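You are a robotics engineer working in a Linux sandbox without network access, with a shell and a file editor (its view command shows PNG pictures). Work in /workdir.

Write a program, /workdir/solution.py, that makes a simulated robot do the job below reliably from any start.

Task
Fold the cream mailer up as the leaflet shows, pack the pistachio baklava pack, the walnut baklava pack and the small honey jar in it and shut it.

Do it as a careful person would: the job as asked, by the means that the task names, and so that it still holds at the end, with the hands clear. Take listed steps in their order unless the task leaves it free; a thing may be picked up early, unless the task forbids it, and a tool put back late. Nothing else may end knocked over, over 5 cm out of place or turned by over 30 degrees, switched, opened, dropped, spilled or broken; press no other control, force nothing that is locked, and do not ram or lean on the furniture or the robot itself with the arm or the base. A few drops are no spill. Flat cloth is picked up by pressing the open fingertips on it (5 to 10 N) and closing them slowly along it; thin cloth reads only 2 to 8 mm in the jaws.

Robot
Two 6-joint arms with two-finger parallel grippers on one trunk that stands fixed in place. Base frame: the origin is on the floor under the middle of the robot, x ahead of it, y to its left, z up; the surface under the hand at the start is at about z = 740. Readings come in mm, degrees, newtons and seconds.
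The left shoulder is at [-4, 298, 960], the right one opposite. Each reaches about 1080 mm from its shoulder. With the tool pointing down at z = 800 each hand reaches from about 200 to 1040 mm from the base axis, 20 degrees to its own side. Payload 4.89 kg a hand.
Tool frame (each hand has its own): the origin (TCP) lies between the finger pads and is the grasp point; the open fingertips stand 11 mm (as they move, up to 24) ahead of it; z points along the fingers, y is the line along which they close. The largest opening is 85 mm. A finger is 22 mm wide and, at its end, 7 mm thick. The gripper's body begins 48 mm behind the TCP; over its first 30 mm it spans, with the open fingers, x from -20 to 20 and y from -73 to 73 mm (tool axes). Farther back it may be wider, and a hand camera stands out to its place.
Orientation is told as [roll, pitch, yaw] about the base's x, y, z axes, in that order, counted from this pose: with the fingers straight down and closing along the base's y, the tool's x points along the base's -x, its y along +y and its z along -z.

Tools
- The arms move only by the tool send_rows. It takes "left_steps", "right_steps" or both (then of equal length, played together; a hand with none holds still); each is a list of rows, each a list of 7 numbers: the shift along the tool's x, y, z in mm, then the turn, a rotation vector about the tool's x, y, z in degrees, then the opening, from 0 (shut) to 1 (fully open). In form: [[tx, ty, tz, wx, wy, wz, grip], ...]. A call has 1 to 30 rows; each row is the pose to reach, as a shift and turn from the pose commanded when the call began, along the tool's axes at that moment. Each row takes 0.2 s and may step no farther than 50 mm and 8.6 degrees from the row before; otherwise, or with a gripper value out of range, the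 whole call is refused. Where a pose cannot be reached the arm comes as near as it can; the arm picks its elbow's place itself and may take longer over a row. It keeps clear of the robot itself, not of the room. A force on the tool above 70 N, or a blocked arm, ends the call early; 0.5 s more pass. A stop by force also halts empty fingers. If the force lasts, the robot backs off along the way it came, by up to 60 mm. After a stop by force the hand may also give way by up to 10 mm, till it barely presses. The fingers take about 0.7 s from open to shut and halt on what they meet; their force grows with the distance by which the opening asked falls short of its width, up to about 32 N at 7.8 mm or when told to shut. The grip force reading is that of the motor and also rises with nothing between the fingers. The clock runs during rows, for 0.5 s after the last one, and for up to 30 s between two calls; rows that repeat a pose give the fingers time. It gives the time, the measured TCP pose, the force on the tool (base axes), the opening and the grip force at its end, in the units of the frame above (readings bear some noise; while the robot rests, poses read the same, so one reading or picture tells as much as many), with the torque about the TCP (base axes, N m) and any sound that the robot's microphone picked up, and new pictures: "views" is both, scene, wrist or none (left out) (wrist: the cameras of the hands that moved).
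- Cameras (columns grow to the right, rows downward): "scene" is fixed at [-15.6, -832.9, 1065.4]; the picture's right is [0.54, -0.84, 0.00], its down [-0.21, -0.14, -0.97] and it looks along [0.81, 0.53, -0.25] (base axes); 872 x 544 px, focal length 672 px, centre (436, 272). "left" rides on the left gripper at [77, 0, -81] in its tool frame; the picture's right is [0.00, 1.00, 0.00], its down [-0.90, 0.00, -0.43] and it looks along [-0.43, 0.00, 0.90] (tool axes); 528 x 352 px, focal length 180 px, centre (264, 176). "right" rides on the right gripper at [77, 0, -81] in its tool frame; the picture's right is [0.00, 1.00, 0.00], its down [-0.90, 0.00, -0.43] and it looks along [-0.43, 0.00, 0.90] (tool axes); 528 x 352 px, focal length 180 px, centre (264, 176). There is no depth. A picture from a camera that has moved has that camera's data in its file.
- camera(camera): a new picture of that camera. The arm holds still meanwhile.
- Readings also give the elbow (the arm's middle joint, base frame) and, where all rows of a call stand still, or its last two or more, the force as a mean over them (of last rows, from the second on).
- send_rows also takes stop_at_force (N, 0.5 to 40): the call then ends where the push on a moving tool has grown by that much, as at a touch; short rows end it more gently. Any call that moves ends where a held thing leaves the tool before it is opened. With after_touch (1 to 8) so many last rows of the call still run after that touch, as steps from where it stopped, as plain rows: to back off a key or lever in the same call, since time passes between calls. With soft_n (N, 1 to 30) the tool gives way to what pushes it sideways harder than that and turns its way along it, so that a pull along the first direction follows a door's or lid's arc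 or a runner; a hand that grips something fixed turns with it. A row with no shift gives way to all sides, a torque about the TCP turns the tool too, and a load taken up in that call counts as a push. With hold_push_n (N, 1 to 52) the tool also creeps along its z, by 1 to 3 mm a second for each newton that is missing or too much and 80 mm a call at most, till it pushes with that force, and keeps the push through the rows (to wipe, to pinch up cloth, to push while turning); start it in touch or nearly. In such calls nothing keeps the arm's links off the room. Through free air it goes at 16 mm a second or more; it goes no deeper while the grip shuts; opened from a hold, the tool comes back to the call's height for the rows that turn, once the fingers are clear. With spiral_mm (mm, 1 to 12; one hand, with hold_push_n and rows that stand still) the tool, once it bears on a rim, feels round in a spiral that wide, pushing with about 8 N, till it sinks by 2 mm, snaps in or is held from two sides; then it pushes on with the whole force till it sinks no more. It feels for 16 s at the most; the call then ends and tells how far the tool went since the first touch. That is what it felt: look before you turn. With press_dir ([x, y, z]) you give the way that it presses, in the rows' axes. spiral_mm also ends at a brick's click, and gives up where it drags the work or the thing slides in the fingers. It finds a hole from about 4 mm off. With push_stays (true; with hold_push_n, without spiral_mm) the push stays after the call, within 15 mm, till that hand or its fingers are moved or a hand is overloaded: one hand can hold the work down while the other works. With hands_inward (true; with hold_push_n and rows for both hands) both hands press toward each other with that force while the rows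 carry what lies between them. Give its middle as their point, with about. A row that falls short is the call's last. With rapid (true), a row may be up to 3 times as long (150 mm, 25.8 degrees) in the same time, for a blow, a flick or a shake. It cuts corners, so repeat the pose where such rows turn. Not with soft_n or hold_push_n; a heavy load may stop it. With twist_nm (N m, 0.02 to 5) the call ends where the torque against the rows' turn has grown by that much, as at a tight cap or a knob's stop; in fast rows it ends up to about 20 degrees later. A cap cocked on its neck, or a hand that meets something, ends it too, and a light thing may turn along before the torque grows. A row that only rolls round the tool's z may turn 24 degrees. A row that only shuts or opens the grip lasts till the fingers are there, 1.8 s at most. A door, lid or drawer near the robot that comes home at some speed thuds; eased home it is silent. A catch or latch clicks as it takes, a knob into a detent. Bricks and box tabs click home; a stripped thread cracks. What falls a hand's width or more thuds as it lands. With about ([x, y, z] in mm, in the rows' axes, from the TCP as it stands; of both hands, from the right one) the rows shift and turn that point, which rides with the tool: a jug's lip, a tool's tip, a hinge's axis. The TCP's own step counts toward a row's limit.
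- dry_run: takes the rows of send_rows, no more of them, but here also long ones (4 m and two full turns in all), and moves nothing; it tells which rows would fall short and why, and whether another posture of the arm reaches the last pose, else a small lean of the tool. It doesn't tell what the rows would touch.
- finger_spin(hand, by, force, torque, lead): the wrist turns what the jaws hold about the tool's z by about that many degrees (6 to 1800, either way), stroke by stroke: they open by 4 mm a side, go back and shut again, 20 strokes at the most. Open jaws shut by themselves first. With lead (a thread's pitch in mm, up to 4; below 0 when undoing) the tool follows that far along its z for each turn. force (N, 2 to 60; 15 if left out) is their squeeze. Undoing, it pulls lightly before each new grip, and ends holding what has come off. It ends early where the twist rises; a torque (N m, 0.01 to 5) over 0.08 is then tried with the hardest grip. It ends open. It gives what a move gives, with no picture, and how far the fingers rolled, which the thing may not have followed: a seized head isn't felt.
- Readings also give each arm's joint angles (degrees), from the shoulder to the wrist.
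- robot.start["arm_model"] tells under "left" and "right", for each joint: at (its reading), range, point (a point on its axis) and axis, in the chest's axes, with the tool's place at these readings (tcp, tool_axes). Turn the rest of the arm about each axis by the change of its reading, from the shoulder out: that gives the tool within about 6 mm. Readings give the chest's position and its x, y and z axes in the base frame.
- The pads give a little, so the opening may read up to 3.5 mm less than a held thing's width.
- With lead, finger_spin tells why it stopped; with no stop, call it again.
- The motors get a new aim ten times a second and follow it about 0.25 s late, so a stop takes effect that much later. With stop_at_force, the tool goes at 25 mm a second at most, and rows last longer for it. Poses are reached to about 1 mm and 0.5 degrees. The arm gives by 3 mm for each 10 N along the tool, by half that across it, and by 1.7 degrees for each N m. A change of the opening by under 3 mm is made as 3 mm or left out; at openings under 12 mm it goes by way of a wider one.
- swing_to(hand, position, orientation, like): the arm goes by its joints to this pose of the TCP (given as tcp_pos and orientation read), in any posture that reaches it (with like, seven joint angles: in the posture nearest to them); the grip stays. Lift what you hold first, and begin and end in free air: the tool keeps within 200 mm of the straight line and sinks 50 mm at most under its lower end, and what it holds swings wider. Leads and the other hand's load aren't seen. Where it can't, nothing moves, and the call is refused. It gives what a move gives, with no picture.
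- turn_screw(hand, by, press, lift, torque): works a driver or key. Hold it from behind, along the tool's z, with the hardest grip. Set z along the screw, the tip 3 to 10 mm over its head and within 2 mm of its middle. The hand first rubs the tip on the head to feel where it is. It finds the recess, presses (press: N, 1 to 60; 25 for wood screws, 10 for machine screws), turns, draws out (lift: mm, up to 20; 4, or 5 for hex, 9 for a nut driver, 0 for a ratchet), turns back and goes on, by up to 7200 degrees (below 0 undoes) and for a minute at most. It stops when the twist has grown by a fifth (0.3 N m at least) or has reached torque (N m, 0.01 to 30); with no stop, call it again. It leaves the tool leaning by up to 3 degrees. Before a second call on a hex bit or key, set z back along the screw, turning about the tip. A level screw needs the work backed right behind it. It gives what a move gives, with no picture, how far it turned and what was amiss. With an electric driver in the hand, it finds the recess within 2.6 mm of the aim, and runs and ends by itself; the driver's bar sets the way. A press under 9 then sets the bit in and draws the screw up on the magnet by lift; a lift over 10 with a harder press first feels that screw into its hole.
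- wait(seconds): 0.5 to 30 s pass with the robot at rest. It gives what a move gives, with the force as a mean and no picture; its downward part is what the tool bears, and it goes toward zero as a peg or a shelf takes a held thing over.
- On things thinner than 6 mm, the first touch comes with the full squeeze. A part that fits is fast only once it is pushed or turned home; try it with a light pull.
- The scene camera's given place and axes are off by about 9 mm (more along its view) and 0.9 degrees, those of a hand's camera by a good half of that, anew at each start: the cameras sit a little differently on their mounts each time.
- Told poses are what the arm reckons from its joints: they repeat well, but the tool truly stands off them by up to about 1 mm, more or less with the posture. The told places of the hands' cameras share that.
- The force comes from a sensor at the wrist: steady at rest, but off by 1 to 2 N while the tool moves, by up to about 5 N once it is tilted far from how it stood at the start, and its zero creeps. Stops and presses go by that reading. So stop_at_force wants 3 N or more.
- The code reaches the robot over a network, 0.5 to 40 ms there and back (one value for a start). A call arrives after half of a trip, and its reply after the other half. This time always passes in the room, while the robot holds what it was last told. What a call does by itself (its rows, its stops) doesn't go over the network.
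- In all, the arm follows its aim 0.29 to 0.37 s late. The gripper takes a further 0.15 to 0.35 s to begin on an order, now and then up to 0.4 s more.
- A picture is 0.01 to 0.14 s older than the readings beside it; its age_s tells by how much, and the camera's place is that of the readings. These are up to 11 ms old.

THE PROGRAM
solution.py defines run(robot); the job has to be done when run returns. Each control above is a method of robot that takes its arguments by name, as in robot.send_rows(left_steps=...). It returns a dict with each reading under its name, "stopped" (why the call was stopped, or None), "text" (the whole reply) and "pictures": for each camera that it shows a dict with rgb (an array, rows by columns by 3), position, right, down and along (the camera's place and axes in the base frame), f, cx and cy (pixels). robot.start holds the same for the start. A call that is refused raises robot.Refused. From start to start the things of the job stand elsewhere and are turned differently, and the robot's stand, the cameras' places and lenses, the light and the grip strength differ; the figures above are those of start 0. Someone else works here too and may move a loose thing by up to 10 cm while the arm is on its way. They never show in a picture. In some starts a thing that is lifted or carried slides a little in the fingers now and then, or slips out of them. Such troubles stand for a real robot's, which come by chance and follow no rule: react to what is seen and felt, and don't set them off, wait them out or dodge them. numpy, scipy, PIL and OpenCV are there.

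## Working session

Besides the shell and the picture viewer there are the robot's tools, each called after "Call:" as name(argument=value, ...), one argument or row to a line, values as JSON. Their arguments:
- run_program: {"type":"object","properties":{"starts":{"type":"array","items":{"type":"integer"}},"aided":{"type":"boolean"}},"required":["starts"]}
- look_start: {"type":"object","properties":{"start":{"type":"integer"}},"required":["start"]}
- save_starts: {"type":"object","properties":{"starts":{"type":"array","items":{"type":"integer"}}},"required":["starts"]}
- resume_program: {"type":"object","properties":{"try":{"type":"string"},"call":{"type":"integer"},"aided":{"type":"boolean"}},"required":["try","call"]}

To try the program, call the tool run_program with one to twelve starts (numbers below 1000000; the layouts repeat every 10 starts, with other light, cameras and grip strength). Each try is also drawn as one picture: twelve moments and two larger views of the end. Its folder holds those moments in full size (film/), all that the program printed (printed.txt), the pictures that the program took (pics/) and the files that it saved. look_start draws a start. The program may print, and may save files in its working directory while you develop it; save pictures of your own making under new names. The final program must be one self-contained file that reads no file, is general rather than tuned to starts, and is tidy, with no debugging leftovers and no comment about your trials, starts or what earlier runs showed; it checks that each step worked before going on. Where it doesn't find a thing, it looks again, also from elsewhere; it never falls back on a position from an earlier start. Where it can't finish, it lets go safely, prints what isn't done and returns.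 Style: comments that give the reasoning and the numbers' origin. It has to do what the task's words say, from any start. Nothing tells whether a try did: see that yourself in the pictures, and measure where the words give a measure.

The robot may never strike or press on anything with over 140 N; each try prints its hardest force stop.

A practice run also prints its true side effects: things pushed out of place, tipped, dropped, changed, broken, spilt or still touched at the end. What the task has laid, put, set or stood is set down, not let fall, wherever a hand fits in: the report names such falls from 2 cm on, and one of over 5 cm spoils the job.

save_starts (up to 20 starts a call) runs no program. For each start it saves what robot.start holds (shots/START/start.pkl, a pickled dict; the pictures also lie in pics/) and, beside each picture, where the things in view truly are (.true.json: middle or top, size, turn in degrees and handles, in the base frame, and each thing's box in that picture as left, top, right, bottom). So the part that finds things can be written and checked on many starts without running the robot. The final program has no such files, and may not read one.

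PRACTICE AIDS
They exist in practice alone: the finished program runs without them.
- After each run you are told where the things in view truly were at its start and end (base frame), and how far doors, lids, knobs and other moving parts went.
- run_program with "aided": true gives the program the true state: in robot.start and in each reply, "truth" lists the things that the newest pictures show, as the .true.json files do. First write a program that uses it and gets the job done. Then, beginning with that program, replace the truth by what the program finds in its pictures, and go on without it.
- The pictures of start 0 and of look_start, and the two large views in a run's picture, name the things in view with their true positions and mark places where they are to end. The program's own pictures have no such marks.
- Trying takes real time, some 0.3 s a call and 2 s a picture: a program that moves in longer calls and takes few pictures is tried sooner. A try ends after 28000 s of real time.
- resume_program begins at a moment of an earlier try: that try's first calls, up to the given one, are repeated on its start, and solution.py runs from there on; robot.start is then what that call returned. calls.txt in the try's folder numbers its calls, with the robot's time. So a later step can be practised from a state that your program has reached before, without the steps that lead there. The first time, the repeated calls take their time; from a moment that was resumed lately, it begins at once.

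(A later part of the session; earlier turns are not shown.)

```bash
cd /workdir && for s in 60 67 66; do awk '{d=$2-p; p=$2; printf "%s:%s%.1f ", $1, substr($4,1,1), d}' runs/100_start$s/calls.txt | cut -c1-1700; echo; echo; done
```

```text
1:s3.6 2:s2.9 3:c0.0 4:s2.9 5:c0.1 6:s2.9 7:c0.0 8:s3.5 9:s3.2 10:c0.0 11:s2.9 12:c0.0 13:s2.7 14:c0.0 15:s3.9 16:s2.8 17:c0.0 18:s1.3 19:s3.1 20:c0.0 21:s1.3 22:s3.1 23:c0.0 24:s1.3 25:s2.5 26:s2.8 27:s1.8 28:s7.0 29:s2.1 30:s1.9 31:s1.7 32:s1.8 33:c0.0 34:s1.9 35:s4.0 36:c0.0 37:s1.4 38:s2.5 39:s2.1 40:s1.8 41:s7.8 42:s1.1 43:s2.1 44:s1.9 45:s1.7 46:s1.9 47:c0.0 48:s2.0 49:s2.1 50:s1.3 51:s2.1 52:s5.9 53:c0.0 54:s4.3 55:c0.0 56:s2.8 57:c0.0 58:s2.8 59:c0.0 60:s1.1 61:s0.8 62:s2.5 63:c0.0 64:s4.4 65:s3.3 66:s3.7 67:s3.1 68:s2.7 69:s2.0 70:s6.7 71:s3.5 72:w10.5 73:s3.1 74:s3.0 75:s1.7 76:s1.7 77:s5.8 78:c0.0 79:s3.8 80:s5.5 81:s2.1 82:s2.6 83:c0.0 84:s4.6 85:s1.3 86:s6.7 87:s3.4 88:w10.6 89:s3.2 90:s1.7 91:s2.1 92:c0.0 93:s4.1 94:s2.1 95:s5.5 96:s2.1 97:s1.2 98:c0.0 99:s4.0 100:s5.5 101:w2.5 102:s3.1 103:s1.9 104:c0.0 105:s4.1 106:s5.3 107:w2.5 108:s3.3 109:s2.3 110:c0.0 111:s4.3 112:s2.8 113:s5.5 114:s2.1 115:s2.9 116:c0.0 117:s5.4 118:s5.5 119:w2.5 120:s3.1 121:s1.9 122:c0.1 123:s3.9 124:s5.3 125:w2.5 126:s3.3 127:s2.3 128:c0.0 129:s7.2 130:s4.1 131:s1.6 132:s2.1 133:s4.3 134:s2.8 135:s1.5 136:s1.5 137:s2.1 138:c0.0 139:s5.5 140:s9.6 141:s6.5 142:s2.0 143:s2.9 144:s1.5 145:s1.9 146:s1.3 147:s2.8 148:s1.3 149:s2.1 150:c0.0 151:s4.4 152:s2.8 153:s5.5 154:s2.1 155:s2.8 156:c0.0 157:s5.2 158:s9.5 159:s5.8 160:s1.7 161:s1.3 162:s2.9 163:s0.9 164:s2.0 165:s2.2 166:s2.9 167:s1.3 168:s2.1 169:c0.0 170:s4.1 171:s2.9 172:s2.7 173:s3.3 174:s2.3 175:s4.9 176:s1.7 177:s1.8 178:s2.2 179:c0.0 180:s3.7 181:s2.7 182:c0.0 183:s1.3 184:s2.5 185:s2.1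 186:s1.9 187:s6.7 188:s3.9 189:s1.8 190:s1.7 191:s1.8 192:s1.3 193:s1.7 194:c0.1 195:s5.3 196:s3.3 197:s2.8 198:s0.9 199:s1.7 200:s3.3 201:c0


1:s3.2 2:s3.8 3:c0.0 4:s2.9 5:c0.1 6:s2.9 7:c0.0 8:s3.6 9:s2.9 10:c0.1 11:s3.2 12:c0.0 13:s3.0 14:c0.0 15:s5.8 16:s3.1 17:s1.1 18:s2.1 19:s5.5 20:c0.1 21:s5.9 22:c0.1 23:s4.4 24:c0.0 25:s2.8 26:c0.0 27:s2.8 28:c0.0 29:s1.1 30:s0.9 31:s2.5 32:c0.1 33:s3.7 34:s3.4 35:s3.7 36:s3.1 37:s2.7 38:s2.1 39:s6.7 40:s3.5 41:w10.6 42:s3.1 43:s3.0 44:s1.4 45:s2.1 46:s6.3 47:c0.0 48:s3.7 49:s5.5 50:s2.1 51:s2.6 52:c0.1 53:s4.8 54:s1.5 55:s6.7 56:s3.5 57:w10.5 58:s3.3 59:s1.7 60:s2.2 61:c0.0 62:s4.0 63:s2.3 64:s5.5 65:s2.1 66:s1.3 67:c0.0 68:s3.9 69:s5.5 70:w2.6 71:s3.3 72:s1.9 73:c0.0 74:s3.9 75:s5.3 76:w2.6 77:s3.3 78:s2.3 79:c0.1 80:s4.3 81:s2.9 82:s5.5 83:s2.1 84:s1.9 85:c0.1 86:s7.3 87:s6.4 88:w2.5 89:s3.1 90:s2.0 91:c0.0 92:s4.0 93:s5.3 94:w2.6 95:s3.1 96:s2.3 97:c0.1 98:s7.6 99:s4.2 100:s1.7 101:s2.1 102:s4.7 103:s2.7 104:s2.5 105:s0.9 106:s1.5 107:s1.5 108:s2.1 109:c0.1 110:s7.3 111:s9.5 112:s5.8 113:s2.1 114:s2.9 115:s1.5 116:s1.9 117:s2.0 118:s2.9 119:s1.3 120:s2.1 121:c0.1 122:s4.3 123:s2.9 124:s5.7 125:s2.1 126:s2.9 127:c0.0 128:s5.5 129:s9.5 130:s6.5 131:s2.1 132:s2.9 133:s1.5 134:s1.9 135:s1.3 136:s2.9 137:s1.3 138:s2.2 139:c0.0 140:s4.1 141:s3.5 142:s2.7 143:s3.3 144:s2.3 145:s3.1 146:s2.1 147:s1.9 148:s2.1 149:c0.1 150:s3.6 151:s5.2 152:c0.0 153:s1.4 154:s2.5 155:s2.5 156:s1.9 157:s8.4 158:s3.9 159:s1.5 160:s1.7 161:s1.9 162:s1.3 163:s1.7 164:c0.1 165:s5.5 166:s3.3 167:s2.9 168:s0.9 169:s1.7 170:s3.4 171:c0.0 172:s3.6 173:s3.2 174:c0.0 175:s1.5 176:s2.5 177:s2.5 178:s1.9 179:s7.6 180:s4.1 181:s1.6 182:s1.7 183:s1.9 184:s1.3 185:s1.7 186:c0.0 187:s5.3 188:s3.5 189:s2.5 190:s0.9 191:s1.7 192:s3.4 193:c0.0 194:s3.5 195:s2.6 196:c0.0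 197:s1.4 198:s2.5 199:s2.1 200:s1.9 201:s6


1:s3.6 2:s3.6 3:c0.0 4:s2.9 5:c0.0 6:s2.8 7:c0.0 8:s3.5 9:s2.7 10:c0.0 11:s2.8 12:c0.0 13:s2.9 14:c0.0 15:s4.1 16:s4.7 17:s1.2 18:c0.0 19:s1.3 20:s2.6 21:s2.2 22:s1.8 23:s8.3 24:s1.9 25:s2.0 26:s2.1 27:s1.4 28:s1.8 29:c0.0 30:s2.0 31:s1.9 32:c0.0 33:s1.3 34:s2.4 35:s2.6 36:s1.9 37:s7.5 38:s1.3 39:s2.0 40:s2.0 41:s1.6 42:s1.8 43:c0.0 44:s2.0 45:s2.6 46:s1.1 47:s2.0 48:s6.7 49:s1.6 50:c0.0 51:s2.7 52:c0.0 53:s2.8 54:c0.0 55:s1.3 56:s2.4 57:c0.0 58:s3.7 59:s3.3 60:s3.6 61:s3.0 62:s2.6 63:s2.1 64:s6.6 65:s3.4 66:w10.5 67:s3.1 68:s2.9 69:s2.2 70:s5.7 71:c0.0 72:s4.5 73:s2.3 74:s1.2 75:s2.0 76:s1.9 77:c0.0 78:s1.0 79:s0.9 80:s2.0 81:c0.0 82:s3.7 83:s5.4 84:s2.1 85:s3.3 86:c0.0 87:s4.6 88:s1.2 89:s6.6 90:s3.5 91:w10.5 92:s3.2 93:s1.6 94:s2.1 95:c0.0 96:s4.0 97:s2.2 98:s5.5 99:s2.0 100:s1.2 101:c0.0 102:s4.9 103:s5.4 104:w2.5 105:s3.3 106:s1.8 107:c0.0 108:s4.1 109:s6.3 110:w2.5 111:s3.0 112:s2.3 113:c0.0 114:s4.1 115:s2.7 116:s5.4 117:s2.1 118:s2.7 119:c0.0 120:s5.1 121:s5.4 122:w2.5 123:s3.3 124:s1.8 125:c0.0 126:s4.1 127:s5.2 128:w2.5 129:s3.0 130:s2.3 131:c0.0 132:s7.2 133:s4.1 134:s1.6 135:s2.0 136:s4.6 137:s2.9 138:s1.4 139:s1.4 140:s2.1 141:c0.0 142:s5.5 143:s9.4 144:s6.5 145:s2.0 146:s2.8 147:s1.4 148:s2.0 149:s1.3 150:s2.8 151:s1.2 152:s2.1 153:c0.0 154:s4.2 155:s2.8 156:s5.6 157:s2.0 158:s2.8 159:c0.0 160:s5.2 161:s9.4 162:s5.8 163:s2.0 164:s2.8 165:s1.5 166:s1.8 167:s1.2 168:s2.8 169:s1.2 170:s2.1 171:c0.0 172:s4.0 173:s3.3 174:s2.7 175:s3.2 176:s2.3 177:s3.0 178:s1.6 179:s1.8 180:s2.1 181:c0.0 182:s3.5 183:s3.2 184:c0.0 185:s1.3 186:s2.4 187:s2.1 188:s1.8 189:s8.2 190:s3.8 191:s1.8 192:s1.4 193:s1.8 194:s1.3 195:s1.6 196:c0.0 197:s5.4 198:s3.3 199:s2.8 200:s0.8 201:s1
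```

```bash
cd /workdir && grep -H -B1 "its limit" runs/0[6-9]*/log.txt | cut -c1-230 | tail -50; echo
```

```text
runs/082_start46/log.txt-== ears 281.9
runs/082_start46/log.txt:   ! stopped in row 11 (right hand): the force on the tool passed its limit at 70 N (the readings are from after the stop); the commanded pose is now the measured one
--
runs/082_start50/log.txt-rolled L 2.0 -0.2 30.2 R -2.2 0.6 3.0 | [-1.  0.  0.]  tR=99 iR=60 oR=90
runs/082_start50/log.txt:   ! stopped in row 3 (left hand): the force on the tool passed its limit at 70 N (the readings are from after the stop); the commanded pose is now the measured one
```

Call:
run_program(
  starts=[64,65,68,69,72],
)

```text
start 64: the program ran to its end; ended at 815 s after 326 calls; force stops 0; side effects: none; picture: runs/101_start64/film.png
truly, at the start (base frame, mm): cream mailer middle [747.0, -294.0, 741.0], turned -159.0 degrees; pistachio baklava pack middle [946.0, -121.0, 754.0], turned 64.0 degrees; cream mailer inside top [748.0, -298.0, 743.0], turned -159.0 degrees; walnut baklava pack middle [1064.0, -195.0, 754.0], turned 4.0 degrees; small honey jar middle [574.0, -590.0, 756.0], turned 45.0 degrees; cream mailer right inner wall middle [568.0, -363.0, 741.0], turned to 0.0 degrees (shut 90.0, open 0.0); cream mailer right wall top middle [599.0, -351.0, 741.0], turned to 0.0 degrees (shut 90.0, open 0.0); cream mailer right back ear middle [670.0, -415.0, 741.0], turned to 0.0 degrees (shut 90.0, open 0.0); cream mailer right outer wall middle [631.0, -339.0, 741.0], turned to -0.0 degrees (shut 90.0, open 0.0); cream mailer right lid wing middle [711.0, -493.0, 741.0], turned to 0.0 degrees (shut 90.0, open 0.0); cream mailer right front ear middle [609.0,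 -255.0, 741.0], turned to -0.0 degrees (shut 90.0, open 0.0); cream mailer back wall middle [778.0, -376.0, 741.0], turned to -0.0 degrees (shut 90.0, open 0.0); cream mailer lid middle [808.0, -455.0, 741.0], turned to -0.0 degrees (shut 90.0, open 0.0); cream mailer tuck flap middle [837.0, -532.0, 741.0], turned to -0.0 degrees (shut 90.0, open 0.0); cream mailer front wall middle [716.0, -213.0, 741.0], turned to 0.0 degrees (shut 90.0, open 0.0)
truly, at the end (base frame, mm): cream mailer middle [707.0, -314.0, 741.0], turned -107.0 degrees; pistachio baklava pack middle [721.0, -268.0, 757.0], turned -17.0 degrees; cream mailer inside top [711.0, -315.0, 743.0], turned -107.0 degrees; walnut baklava pack middle [705.0, -310.0, 757.0], turned -17.0 degrees; small honey jar middle [685.0, -359.0, 759.0], turned 97.0 degrees; cream mailer right wall top middle [680.0, -400.0, 803.0], turned to 88.8 degrees (shut 90.0, open 0.0); cream mailer front wall middle [653.0, -297.0, 772.0], turned to 89.5 degrees (shut 90.0, open 0.0); cream mailer tuck flap middle [656.0, -298.0, 771.0], turned to 88.1 degrees (shut 90.0, open 0.0); cream mailer right lid wing middle [683.0, -393.0, 778.0], turned to 89.0 degrees (shut 90.0, open 0.0); cream mailer lid middle [707.0, -314.0, 800.0], turned to 91.5 degrees (shut 90.0, open 0.0); cream mailer right outer wall middle [679.0, -404.0, 772.0], turned to 89.5 degrees (shut 90.0, open 0.0); cream mailer right inner wall middle [681.0, -397.0, 773.0], turned to 90.5 degrees (shut 90.0, open 0.0); cream mailer left wall top middle [734.0, -228.0, 802.0], turned to 91.8 degrees (shut 90.0, open 0.0); cream mailer left lid wing middle [732.0, -236.0, 778.0], turned to 89.0 degrees (shut 90.0, open 0.0); cream mailer left inner wall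 middle [733.0, -232.0, 772.0], turned to 87.5 degrees (shut 90.0, open 0.0); cream mailer back wall middle [760.0, -331.0, 772.0], turned to 90.9 degrees (shut 90.0, open 0.0)
truly, parts that move: cream mailer right inner wall turns from 90 (shut) to 0 (open) degrees: 0 at the start, -0.1 to 110 on the way, 90.5 at the end; cream mailer right wall top turns from 90 (shut) to 0 (open) degrees: 0 at the start, 0 to 99 on the way, 88.8 at the end; cream mailer right back ear turns from 90 (shut) to 0 (open) degrees: 0 at the start, -52.7 to 161.2 on the way, 89.5 at the end; cream mailer right outer wall turns from 90 (shut) to 0 (open) degrees: -0 at the start, -0 to 90.4 on the way, 89.5 at the end; cream mailer right lid wing turns from 90 (shut) to 0 (open) degrees: 0 at the start, 0 to 93.3 on the way, 89 at the end; cream mailer right front ear turns from 90 (shut) to 0 (open) degrees: -0 at the start, -42 to 164.2 on the way, 89.5 at the end; cream mailer back wall turns from 90 (shut) to 0 (open) degrees: -0 at the start, -1.5 to 153.2 on the way, 90.9 at the end; cream mailer lid turns from 90 (shut) to 0 (open) degrees: -0 at the start, -28.9 to 91.5 on the way, 91.5 at the end
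Done: the mailer is folded, packed and shut.

start 65: the program ran to its end; ended at 751 s after 293 calls; force stops 0; side effects: none; picture: runs/101_start65/film.png
truly, at the start (base frame, mm): cream mailer middle [705.0, -354.0, 741.0], turned -163.0 degrees; pistachio baklava pack middle [904.0, -58.0, 754.0], turned 48.0 degrees; cream mailer inside top [706.0, -357.0, 743.0], turned -163.0 degrees; walnut baklava pack middle [941.0, -171.0, 754.0], turned 137.0 degrees; small honey jar middle [526.0, -590.0, 756.0], turned -117.0 degrees; cream mailer right inner wall middle [522.0, -411.0, 741.0], turned to 0.0 degrees (shut 90.0, open 0.0); cream mailer right back ear middle [621.0, -470.0, 741.0], turned to 0.0 degrees (shut 90.0, open 0.0); cream mailer right wall top middle [554.0, -401.0, 741.0], turned to 0.0 degrees (shut 90.0, open 0.0); cream mailer right lid wing middle [657.0, -550.0, 741.0], turned to 0.0 degrees (shut 90.0, open 0.0); cream mailer right outer wall middle [586.0, -391.0, 741.0], turned to -0.0 degrees (shut 90.0, open 0.0); cream mailer right front ear middle [569.0, -306.0, 741.0], turned to -0.0 degrees (shut 90.0, open 0.0); cream mailer back wall middle [731.0, -437.0, 741.0], turned to -0.0 degrees (shut 90.0, open 0.0); cream mailer lid middle [756.0, -518.0, 741.0], turned to -0.0 degrees (shut 90.0, open 0.0); cream mailer tuck flap middle [781.0, -596.0, 741.0], turned to -0.0 degrees (shut 90.0, open 0.0); cream mailer front wall middle [679.0, -271.0, 741.0], turned to 0.0 degrees (shut 90.0, open 0.0)
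truly, at the end (base frame, mm): cream mailer middle [703.0, -319.0, 741.0], turned -107.0 degrees; pistachio baklava pack middle [720.0, -272.0, 757.0], turned -18.0 degrees; cream mailer inside top [707.0, -320.0, 743.0], turned -107.0 degrees; walnut baklava pack middle [707.0, -314.0, 757.0], turned 162.0 degrees; small honey jar middle [671.0, -358.0, 759.0], turned 14.0 degrees; cream mailer right wall top middle [676.0, -405.0, 803.0], turned to 89.1 degrees (shut 90.0, open 0.0); cream mailer front wall middle [649.0, -302.0, 772.0], turned to 89.5 degrees (shut 90.0, open 0.0); cream mailer tuck flap middle [651.0, -303.0, 771.0], turned to 88.1 degrees (shut 90.0, open 0.0); cream mailer right lid wing middle [679.0, -398.0, 778.0], turned to 89.0 degrees (shut 90.0, open 0.0); cream mailer lid middle [703.0, -319.0, 800.0], turned to 91.5 degrees (shut 90.0, open 0.0); cream mailer right outer wall middle [675.0, -408.0, 772.0], turned to 89.5 degrees (shut 90.0, open 0.0); cream mailer right inner wall middle [677.0, -402.0, 773.0], turned to 90.2 degrees (shut 90.0, open 0.0); cream mailer left wall top middle [729.0, -233.0, 803.0], turned to 86.6 degrees (shut 90.0, open 0.0); cream mailer left lid wing middle [728.0, -241.0, 778.0], turned to 89.0 degrees (shut 90.0, open 0.0); cream mailer left inner wall middle [728.0, -236.0, 773.0], turned to 92.7 degrees (shut 90.0, open 0.0); cream mailer back wall middle [756.0, -336.0, 772.0], turned to 90.9 degrees (shut 90.0, open 0.0)
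truly, parts that move: cream mailer right inner wall turns from 90 (shut) to 0 (open) degrees: 0 at the start, 0 to 110.2 on the way, 90.2 at the end; cream mailer right back ear turns from 90 (shut) to 0 (open) degrees: 0 at the start, -43.9 to 159.8 on the way, 89.5 at the end; cream mailer right wall top turns from 90 (shut) to 0 (open) degrees: 0 at the start, 0 to 98.3 on the way, 89.1 at the end; cream mailer right lid wing turns from 90 (shut) to 0 (open) degrees: 0 at the start, 0 to 93.5 on the way, 89 at the end; cream mailer right outer wall turns from 90 (shut) to 0 (open) degrees: -0 at the start, -0 to 90.4 on the way, 89.5 at the end; cream mailer right front ear turns from 90 (shut) to 0 (open) degrees: -0 at the start, -35.6 to 162.2 on the way, 89.5 at the end; cream mailer back wall turns from 90 (shut) to 0 (open) degrees: -0 at the start, -1.2 to 150.8 on the way, 90.9 at the end; cream mailer lid turns from 90 (shut) to 0 (open) degrees: -0 at the start, -25.3 to 91.5 on the way, 91.5 at the end
Done: the mailer is folded, packed and shut.

start 68: the program ran to its end; ended at 776 s after 306 calls; force stops 0; side effects: none; picture: runs/101_start68/film.png
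truly, at the start (base frame, mm): cream mailer middle [699.0, -322.0, 741.0], turned -126.0 degrees; pistachio baklava pack middle [934.0, -87.0, 754.0], turned -95.0 degrees; cream mailer inside top [702.0, -324.0, 743.0], turned -126.0 degrees; walnut baklava pack middle [978.0, -278.0, 754.0], turned -11.0 degrees; small honey jar middle [618.0, -639.0, 756.0], turned -164.0 degrees; cream mailer right inner wall middle [587.0, -477.0, 741.0], turned to 0.0 degrees (shut 90.0, open 0.0); cream mailer right wall top middle [607.0, -450.0, 741.0], turned to 0.0 degrees (shut 90.0, open 0.0); cream mailer left front ear middle [697.0, -178.0, 741.0], turned to -0.0 degrees (shut 90.0, open 0.0); cream mailer right outer wall middle [626.0, -422.0, 741.0], turned to -0.0 degrees (shut 90.0, open 0.0); cream mailer right back ear middle [701.0, -465.0, 741.0], turned to 0.0 degrees (shut 90.0, open 0.0); cream mailer left inner wall middle [811.0, -167.0, 741.0], turned to 0.0 degrees (shut 90.0, open 0.0); cream mailer right front ear middle [562.0, -365.0, 741.0], turned to -0.0 degrees (shut 90.0, open 0.0); cream mailer left wall top middle [791.0, -194.0, 741.0], turned to 0.0 degrees (shut 90.0, open 0.0); cream mailer left outer wall middle [772.0, -221.0, 741.0], turned to -0.0 degrees (shut 90.0, open 0.0); cream mailer right lid wing middle [778.0, -508.0, 741.0], turned to 0.0 degrees (shut 90.0, open 0.0); cream mailer front wall middle [629.0, -271.0, 741.0], turned to 0.0 degrees (shut 90.0, open 0.0)
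truly, at the end (base frame, mm): cream mailer middle [705.0, -317.0, 741.0], turned -108.0 degrees; pistachio baklava pack middle [723.0, -270.0, 757.0], turned 161.0 degrees; cream mailer inside top [709.0, -318.0, 743.0], turned -108.0 degrees; walnut baklava pack middle [710.0, -313.0, 757.0], turned -19.0 degrees; small honey jar middle [687.0, -362.0, 759.0], turned -63.0 degrees; cream mailer right wall top middle [677.0, -402.0, 803.0], turned to 88.8 degrees (shut 90.0, open 0.0); cream mailer front wall middle [651.0, -299.0, 772.0], turned to 89.5 degrees (shut 90.0, open 0.0); cream mailer tuck flap middle [654.0, -300.0, 771.0], turned to 88.1 degrees (shut 90.0, open 0.0); cream mailer right lid wing middle [680.0, -395.0, 778.0], turned to 89.0 degrees (shut 90.0, open 0.0); cream mailer lid middle [706.0, -317.0, 800.0], turned to 91.5 degrees (shut 90.0, open 0.0); cream mailer right outer wall middle [676.0, -405.0, 772.0], turned to 89.5 degrees (shut 90.0, open 0.0); cream mailer right inner wall middle [678.0, -399.0, 773.0], turned to 90.5 degrees (shut 90.0, open 0.0); cream mailer left wall top middle [733.0, -231.0, 802.0], turned to 90.5 degrees (shut 90.0, open 0.0); cream mailer left lid wing middle [732.0, -239.0, 778.0], turned to 89.0 degrees (shut 90.0, open 0.0); cream mailer left inner wall middle [732.0, -235.0, 772.0], turned to 88.8 degrees (shut 90.0, open 0.0); cream mailer back wall middle [758.0, -334.0, 772.0], turned to 90.9 degrees (shut 90.0, open 0.0)
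truly, parts that move: cream mailer right inner wall turns from 90 (shut) to 0 (open) degrees: 0 at the start, -0.1 to 109.6 on the way, 90.5 at the end; cream mailer right wall top turns from 90 (shut) to 0 (open) degrees: 0 at the start, 0 to 99 on the way, 88.8 at the end; cream mailer left front ear turns from 90 (shut) to 0 (open) degrees: -0 at the start, -40.6 to 162.6 on the way, 89.5 at the end; cream mailer right outer wall turns from 90 (shut) to 0 (open) degrees: -0 at the start, -0 to 90.4 on the way, 89.5 at the end; cream mailer right back ear turns from 90 (shut) to 0 (open) degrees: 0 at the start, -52.9 to 160.2 on the way, 89.5 at the end; cream mailer left inner wall turns from 90 (shut) to 0 (open) degrees: 0 at the start, 0 to 110.2 on the way, 88.8 at the end; cream mailer right front ear turns from 90 (shut) to 0 (open) degrees: -0 at the start, -40.6 to 163.2 on the way, 89.5 at the end; cream mailer left wall top turns from 90 (shut) to 0 (open) degrees: 0 at the start, 0 to 98.9 on the way, 90.5 at the end
Done: the mailer is folded, packed and shut.

start 69: the program ran to its end; ended at 713 s after 281 calls; force stops 0; side effects: none; picture: runs/101_start69/film.png
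truly, at the start (base frame, mm): cream mailer middle [746.0, 281.0, 741.0], turned -82.0 degrees; pistachio baklava pack middle [931.0, 489.0, 754.0], turned 4.0 degrees; cream mailer inside top [750.0, 281.0, 743.0], turned -82.0 degrees; walnut baklava pack middle [735.0, 563.0, 754.0], turned 151.0 degrees; small honey jar middle [735.0, 10.0, 756.0], turned -177.0 degrees; cream mailer right front ear middle [677.0, 155.0, 741.0], turned to -0.0 degrees (shut 90.0, open 0.0); cream mailer right inner wall middle [772.0, 92.0, 741.0], turned to 0.0 degrees (shut 90.0, open 0.0); cream mailer right wall top middle [767.0, 125.0, 741.0], turned to 0.0 degrees (shut 90.0, open 0.0); cream mailer right outer wall middle [763.0, 158.0, 741.0], turned to -0.0 degrees (shut 90.0, open 0.0); cream mailer front wall middle [660.0, 269.0, 741.0], turned to 0.0 degrees (shut 90.0, open 0.0); cream mailer right back ear middle [846.0, 179.0, 741.0], turned to 0.0 degrees (shut 90.0, open 0.0); cream mailer left front ear middle [645.0, 383.0, 741.0], turned to -0.0 degrees (shut 90.0, open 0.0)
truly, at the end (base frame, mm): cream mailer middle [715.0, 244.0, 741.0], turned -89.0 degrees; cream mailer front wall middle [658.0, 243.0, 772.0], turned to 89.5 degrees (shut 90.0, open 0.0); cream mailer tuck flap middle [661.0, 243.0, 771.0], turned to 88.1 degrees (shut 90.0, open 0.0); cream mailer left wall top middle [713.0, 335.0, 803.0], turned to 87.8 degrees (shut 90.0, open 0.0); cream mailer lid middle [715.0, 244.0, 800.0], turned to 91.5 degrees (shut 90.0, open 0.0); cream mailer left lid wing middle [714.0, 327.0, 778.0], turned to 89.0 degrees (shut 90.0, open 0.0); cream mailer left inner wall middle [713.0, 331.0, 773.0], turned to 91.6 degrees (shut 90.0,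 open 0.0); cream mailer left outer wall middle [713.0, 338.0, 772.0], turned to 89.5 degrees (shut 90.0, open 0.0); cream mailer right wall top middle [716.0, 154.0, 802.0], turned to 92.6 degrees (shut 90.0, open 0.0); cream mailer right lid wing middle [717.0, 162.0, 778.0], turned to 89.0 degrees (shut 90.0, open 0.0); cream mailer right inner wall middle [716.0, 158.0, 772.0], turned to 86.8 degrees (shut 90.0, open 0.0); cream mailer right outer wall middle [716.0, 151.0, 772.0], turned to 89.6 degrees (shut 90.0, open 0.0); cream mailer back wall middle [771.0, 245.0, 772.0], turned to 90.9 degrees (shut 90.0, open 0.0)
truly, parts that move: cream mailer right front ear turns from 90 (shut) to 0 (open) degrees: -0 at the start, -32.1 to 163.9 on the way, 89.5 at the end; cream mailer right inner wall turns from 90 (shut) to 0 (open) degrees: 0 at the start, 0 to 109.2 on the way, 86.8 at the end; cream mailer right wall top turns from 90 (shut) to 0 (open) degrees: 0 at the start, -0.1 to 98.7 on the way, 92.6 at the end; cream mailer right outer wall turns from 90 (shut) to 0 (open) degrees: -0 at the start, -0 to 90.4 on the way, 89.6 at the end; cream mailer front wall turns from 90 (shut) to 0 (open) degrees: 0 at the start, 0 to 148 on the way, 89.5 at the end; cream mailer right back ear turns from 90 (shut) to 0 (open) degrees: 0 at the start, -29.4 to 160.4 on the way, 89.5 at the end; cream mailer left front ear turns from 90 (shut) to 0 (open) degrees: -0 at the start, -32.1 to 162 on the way, 89.5 at the end; cream mailer left outer wall turns from 90 (shut) to 0 (open) degrees: -0 at the start, -0 to 90.4 on the way, 89.5 at the end
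Done: the mailer is folded, packed and shut.

start 72: the program ran to its end; ended at 785 s after 307 calls; force stops 0; side effects: none; picture: runs/101_start72/film.png
truly, at the start (base frame, mm): cream mailer middle [796.0, 337.0, 741.0], turned -107.0 degrees; pistachio baklava pack middle [742.0, 548.0, 754.0], turned -100.0 degrees; cream mailer inside top [799.0, 336.0, 743.0], turned -107.0 degrees; walnut baklava pack middle [858.0, 596.0, 754.0], turned 177.0 degrees; small honey jar middle [963.0, -67.0, 756.0], turned 180.0 degrees; cream mailer left front ear middle [748.0, 472.0, 741.0], turned to -0.0 degrees (shut 90.0, open 0.0); cream mailer front wall middle [713.0, 363.0, 741.0], turned to 0.0 degrees (shut 90.0, open 0.0); cream mailer right inner wall middle [738.0, 155.0, 741.0], turned to 0.0 degrees (shut 90.0, open 0.0); cream mailer right front ear middle [680.0, 253.0, 741.0], turned to -0.0 degrees (shut 90.0, open 0.0); cream mailer left outer wall middle [833.0, 455.0, 741.0], turned to -0.0 degrees (shut 90.0, open 0.0); cream mailer left wall top middle [843.0, 487.0, 741.0], turned to 0.0 degrees (shut 90.0, open 0.0); cream mailer right wall top middle [748.0, 186.0, 741.0], turned to 0.0 degrees (shut 90.0, open 0.0); cream mailer left inner wall middle [853.0, 519.0, 741.0], turned to 0.0 degrees (shut 90.0, open 0.0); cream mailer right outer wall middle [759.0, 219.0, 741.0], turned to -0.0 degrees (shut 90.0, open 0.0)
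truly, at the end (base frame, mm): cream mailer middle [766.0, 128.0, 741.0], turned -88.0 degrees; cream mailer left wall top middle [763.0, 218.0, 803.0], turned to 88.4 degrees (shut 90.0, open 0.0); cream mailer front wall middle [709.0, 126.0, 772.0], turned to 89.5 degrees (shut 90.0, open 0.0); cream mailer tuck flap middle [712.0, 126.0, 771.0], turned to 88.1 degrees (shut 90.0, open 0.0); cream mailer left lid wing middle [764.0, 210.0, 778.0], turned to 89.0 degrees (shut 90.0, open 0.0); cream mailer left outer wall middle [763.0, 221.0, 772.0], turned to 89.5 degrees (shut 90.0, open 0.0); cream mailer left inner wall middle [763.0, 214.0, 773.0], turned to 90.9 degrees (shut 90.0, open 0.0); cream mailer lid middle [767.0, 128.0, 800.0], turned to 91.5 degrees (shut 90.0, open 0.0); cream mailer right wall top middle [769.0, 38.0, 802.0], turned to 92.1 degrees (shut 90.0, open 0.0); cream mailer right inner wall middle [769.0, 42.0, 772.0], turned to 87.2 degrees (shut 90.0, open 0.0)
truly, parts that move: cream mailer left front ear turns from 90 (shut) to 0 (open) degrees: -0 at the start, -27.9 to 162.6 on the way, 89.5 at the end; cream mailer front wall turns from 90 (shut) to 0 (open) degrees: 0 at the start, 0 to 147 on the way, 89.5 at the end; cream mailer right inner wall turns from 90 (shut) to 0 (open) degrees: 0 at the start, 0 to 108.4 on the way, 87.2 at the end; cream mailer right front ear turns from 90 (shut) to 0 (open) degrees: -0 at the start, -27.9 to 163.6 on the way, 89.5 at the end; cream mailer left outer wall turns from 90 (shut) to 0 (open) degrees: -0 at the start, -0 to 90.4 on the way, 89.5 at the end; cream mailer left wall top turns from 90 (shut) to 0 (open) degrees: 0 at the start, -0.2 to 98.9 on the way, 88.4 at the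 end; cream mailer right wall top turns from 90 (shut) to 0 (open) degrees: 0 at the start, 0 to 99 on the way, 92.1 at the end; cream mailer left inner wall turns from 90 (shut) to 0 (open) degrees: 0 at the start, 0 to 110.3 on the way, 90.9 at the end
Done: the mailer is folded, packed and shut.
```

```bash
cd /workdir; cp solution.py dev/final_v100.py; python3 - <<'E'
import glob,os
from PIL import Image,ImageDraw
runs=sorted(glob.glob('runs/10[01]_start*'))
W=Image.new('RGB',(5*300,2*2*220))
for i,r in enumerate(runs):
    P=sorted(glob.glob(r+'/pics/*.png'))
    # the last three pictures are of the lid; the one before shows the packed box
    for k,p in enumerate((P[-4],P[-1])):
        im=Image.open(p).convert('RGB').crop((164,60,364,207)).resize((300,220),Image.LANCZOS)
        ImageDraw.Draw(im).text((3,3),r[-7:]+' '+os.path.basename(p),fill='yellow')
        W.paste(im,(i%5*300,(i//5*2+k)*220))
W.save('view/inside10.png')
E
```

```text
(no output)
```

View /workdir/view/inside10.png

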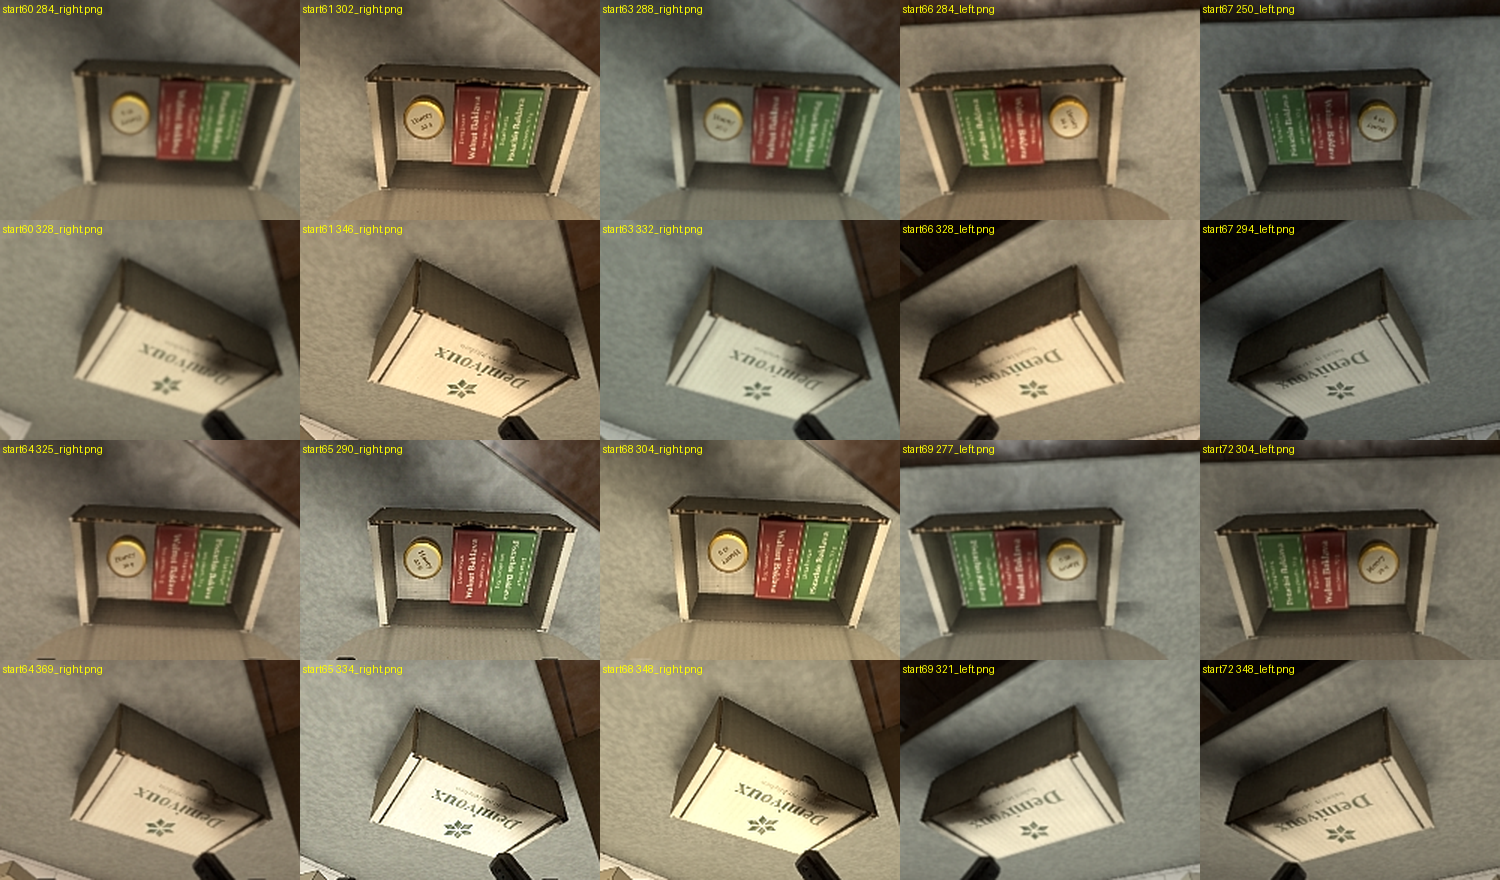

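```bash
cd /workdir && cat dev/sim.py
```

```text
"""offline check of the planning with a perfect robot: sim.py start... (rN = random layout)"""
exec(open('/workdir/dev/load.py').read())
import traceback,io
_print=print; LOG=[]
def print(*a,**k): LOG.append(' '.join(map(str,a)))
class Fake:
    Refused=ValueError
    def __init__(s,st):
        s.start={k:v for k,v in st.items()}; s.aim={h:p[:2] for h,p in hands_of(st).items()}; s.g={h:85. for h in HANDS}; s.min={}; s.tag=''; s.t=0
    def low(s,k,v):
        if v<s.min.get(k,(1e9,))[0]: s.min[k]=(round(float(v)),s.tag)
    def reply(s,**k):
        r={'stopped':None,'text':'','t':s.t,**k}
        for h in HANDS:
            p,R=s.aim[h]; r[h+'_tcp_pos']=p; r[h+'_orientation']=Rotation.from_matrix(R@TOOL_DOWN).as_euler('xyz',degrees=True); r[h+'_ft_force']=[0,0,30]; r[h+'_finger_force']=0
            g=s.g[h]; r[h+'_finger_gap']=g+7 if g in (37,35,4) else max(g,3)
        return r
    def wait(s,seconds): return s.reply()
    def send_rows(s,**o):
        st=[f.name for f in traceback.extract_stack()]; s.tag='/'.join(n for n in st[:-1] if n not in ('<module>','one','insist','<genexpr>','move','play','fly','work','approach'))[-60:]
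        for h in HANDS:
            rows=o.get(h+'_steps')
            if rows is None: continue
            assert 1<=len(rows)<=30
            p0,R0=s.aim[h]; g=OTHER[h]; other=cKDTree(arm_points(g,*s.aim[g])); oh=hand_points(*s.aim[g],s.g[g])
            for r in rows:
                p,R=p0+R0@r[:3],R0@Rotation.from_rotvec(r[3:6],degrees=True).as_matrix()
                assert norm(p-s.aim[h][0])<=50 and norm(turn_vector(s.aim[h][1].T@R))<=8.6,s.tag
                s.aim[h]=p,R; s.g[h]=round(r[6]*85,3); A=arm_points(h,p,R)
                s.low('reach',spare_reach(h,p,R)); s.low('spin',175-abs(spin_of(h,p,R))); q5=wrist_bend(*wrist_link(h,p,R[:,2])); s.low('q5',min(273-q5,q5)); s.low('q6',90-abs(np.degrees(np.arcsin(R[:,2]@np.cross(Z,unit(wrist_link(h,p,R[:,2])[1]*[1,1,0])))))); s.low('stray',-s.job.straying(h,(p,R)))
                s.low('arm-arm',other.query(A)[0].min()-110); s.low('arm-hand',min(other.query(hand_points(p,R,s.g[h]))[0].min(),cKDTree(oh).query(A)[0].min())-55)
                s.t+=.2
        return s.reply(heard='click, click')
class V: pass
def fit_blank(v,p): return p,1.0
def fit_mailer(v,p,a,*r): return Fit(p,a,1,.6)
def calibrate(v,p): return np.ones(6),p[0],.1
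def find_table_edge(*a): return W['edge']
def find_thing(v,n,e,expected=None,level=0): return (W[n].copy(),.9)
Arms.view=lambda s,*a:V()
class Sim(Job):
    def spot_blank(s): return W['box']
    def note(s,*a): pass
    def seat_tabs(s,*a): s.arms.clicks+=2
    keep=mark=inside=held=lying=note
    def bare(s,P):
        q=relative(s.edge,P); return q[:,1].max()<340 and q[:,1].min()>0 and all(np.linalg.norm(P[:,:2]-W[n][:2],axis=1).min()>50 for n in THINGS)
    def travel(s,hand,tcp,R,gap):
        L=s.arms.load[hand]
        if L is not None:
            t0=time.time(); way=s.free_way(hand,tcp,R,gap); s.slow=max(s.slow,time.time()-t0); P=s.arms.steps(hand,way,10); Q=[p+L@r.T for p,r,_ in P]
            h=np.array([q[:,2].min()-TABLE for q in Q]); d=np.array([relative(s.edge,q.mean(0))[1] for q in Q]); b=relative(s.box,Q[0].mean(0))
            s.carries.append('%s%s%s(%d,%d) h%d d%d n%d%s'%(s.carried[0],hand[0],'>' if s.angles else '~',b[0]*s.side,b[1],h.max(),d.min(),len(s.arms.steps(hand,way,45)),'!'*(len(way[0])==3)))
        return super().travel(hand,tcp,R,gap)
    def set_down(s,hand,name,tcp,R,*more):
        r=super().set_down(hand,name,tcp,R,*more); c=R[:,1]; W[name]=np.r_[(tcp+tip_ahead(44)*R[:,2])[:2],np.degrees(np.arctan2(c[1],c[0]))+90]; return r
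    def find(s,name,views=()):
        if name in s.things and s.drawn: W[name]=s.things[name]
        return super().find(name,views)
    def free_way(s,hand,tcp,R,gap):
        try: return super().free_way(hand,tcp,R,gap)
        except Trouble:
            ob=s.obstacles(hand); start=s.arms.aim[hand]; end=(tcp,R)
            def ea(p,up,back): return p[0]+up*Z+back*unit((SHOULDER[hand]-p[0])*[1,1,0]),p[1]
            _print('  from',start[0],start[1][:,2],'to',tcp,R[:,2],'spins',round(spin_of(hand,*start)),round(spin_of(hand,*end)),'other',s.arms.aim[OTHER[hand]][0],'box',s.box)
            for up,back in ((0,0),(50,0),(110,30),(190,70),(150,200),(280,130)):
                c=[ea(start,up,back),ea(end,up,back),end] if up else [end]; P=[p for a,b in zip([start]+c,c) for p in blend(hand,a,b,18)]
                M=np.array([[arm_room(hand,p,ob),distance_to_hand(ob.data,*p,gap),4*spare_reach(hand,*p),-s.straying(hand,p),s.clearance(hand,p,gap,ob)] for p in P])
                _print('   ',up,back,'arm/hand/reach/stray/all',M.min(0),(M.argmin(0)/len(P)),'ends',M[0,3],M[-1,3])
            raise
    drawn=False; slow=0
    def draw_aside(s,*a): s.drawn=True; super().draw_aside(*a); s.drawn=False
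    def nudge(s,name):
        W[name]=np.r_[on_table(s.box,[s.side*PACK_PLACES[name][1],0,0])[:2],s.box[2]+90]; return super().nudge(name)
def one(a):
    global W
    LOG.clear()
    rnd=a.startswith('r'); n=int(a.lstrip('r')); st,th=shot(n%20 if rnd else n); box=tp(th['cream mailer'])
    edge=np.array([589.5,-274.6,-135.]) if box[1]<0 else np.array([611 if n%10 in (7,9) else 662,329,-90.])
    W={'box':box,'edge':edge,**{k:tp(th[k]) for k in THINGS}}
    if rnd:
        rng=np.random.default_rng(n); U=rng.uniform
        def at(x,y,a): return np.r_[on_table(edge,[x,y,0])[:2],edge[2]+a]
        while True:
            W['box']=at(U(-100,90),U(80,175),U(-30,30)); taken=on_table(W['box'],card_points({}))
            if relative(edge,taken)[:,1].min()>-60: break
        for k in THINGS:
            while True:
                q=at(U(200,440)*(1 if k==JAR else -1),U(60,310),U(-180,180)); P=thing_points(k,q)
                if cKDTree(taken[:,:2]).query(P[:,:2])[0].min()>20 and relative(edge,P)[:,1].min()>15 and min(norm(q[:2]-SHOULDER[h][:2]) for h in HANDS)<1055: break
            W[k]=q; taken=np.vstack([taken,P])
        LOG.append(str({k:relative(edge,on_table(p,0*Z))[:2].round() for k,p in W.items()}))
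    f=Fake(st); j=f.job=Sim(f); j.carries=[]; t=time.time(); res='ok'
    try:
        j.survey(); j.choose_places(); j.put_things_ready(); j.fold_up()
        for k in THINGS: j.pack(k)
        j.shut()
    except Trouble as e: res='TROUBLE %s at %s'%(e,'/'.join(x.name for x in traceback.extract_tb(e.__traceback__))[-80:]); pickle.dump((j.box,j.angles,j.things,j.edge,j.arms.aim,j.arms.load,j.arms.opening,j.home,W),open(f'/tmp/sim{a}.pkl','wb'))
    open(f'/tmp/sim{a}.log','w').write('\n'.join(LOG))
    _print(a,res,'cpu %.0f'%(time.time()-t),'plan %.1f'%j.slow,'side',j.side,'fold',j.folding_place.round(),'pack',relative(j.edge,on_table(j.packing_place,0*Z))[1].round(),round(wrap(j.packing_place[2]-j.edge[2])),'draws',sum('draw' in l for l in LOG),{k:v if v[0]<{'stray':-400,'reach':5,'spin':8}.get(k,15) else v[0] for k,v in f.min.items()},'\n     ',' | '.join(j.carries),flush=True)
for a in sys.argv[1:]: one(a)
```

```bash
cd /workdir && nproc; (for i in $(seq 200 235); do echo r$i; done | OMP_NUM_THREADS=1 timeout 570 xargs -P 2 -n 1 python3 dev/sim.py > /tmp/rand1.txt 2>&1); grep -c " ok cpu" /tmp/rand1.txt; grep "TROUBLE\|Error" /tmp/rand1.txt | cut -c1-220
```

```text
2
27
r201 TROUBLE there is no place to put the walnut baklava pack ready at one/put_things_ready cpu 21 plan 1.5 side 1 fold [ 628. -282. -135.] pack 116.0 30 draws 0 {'reach': 49, 'spin': 110, 'q5': 70, 'q6': 67, 'stray': -1
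```

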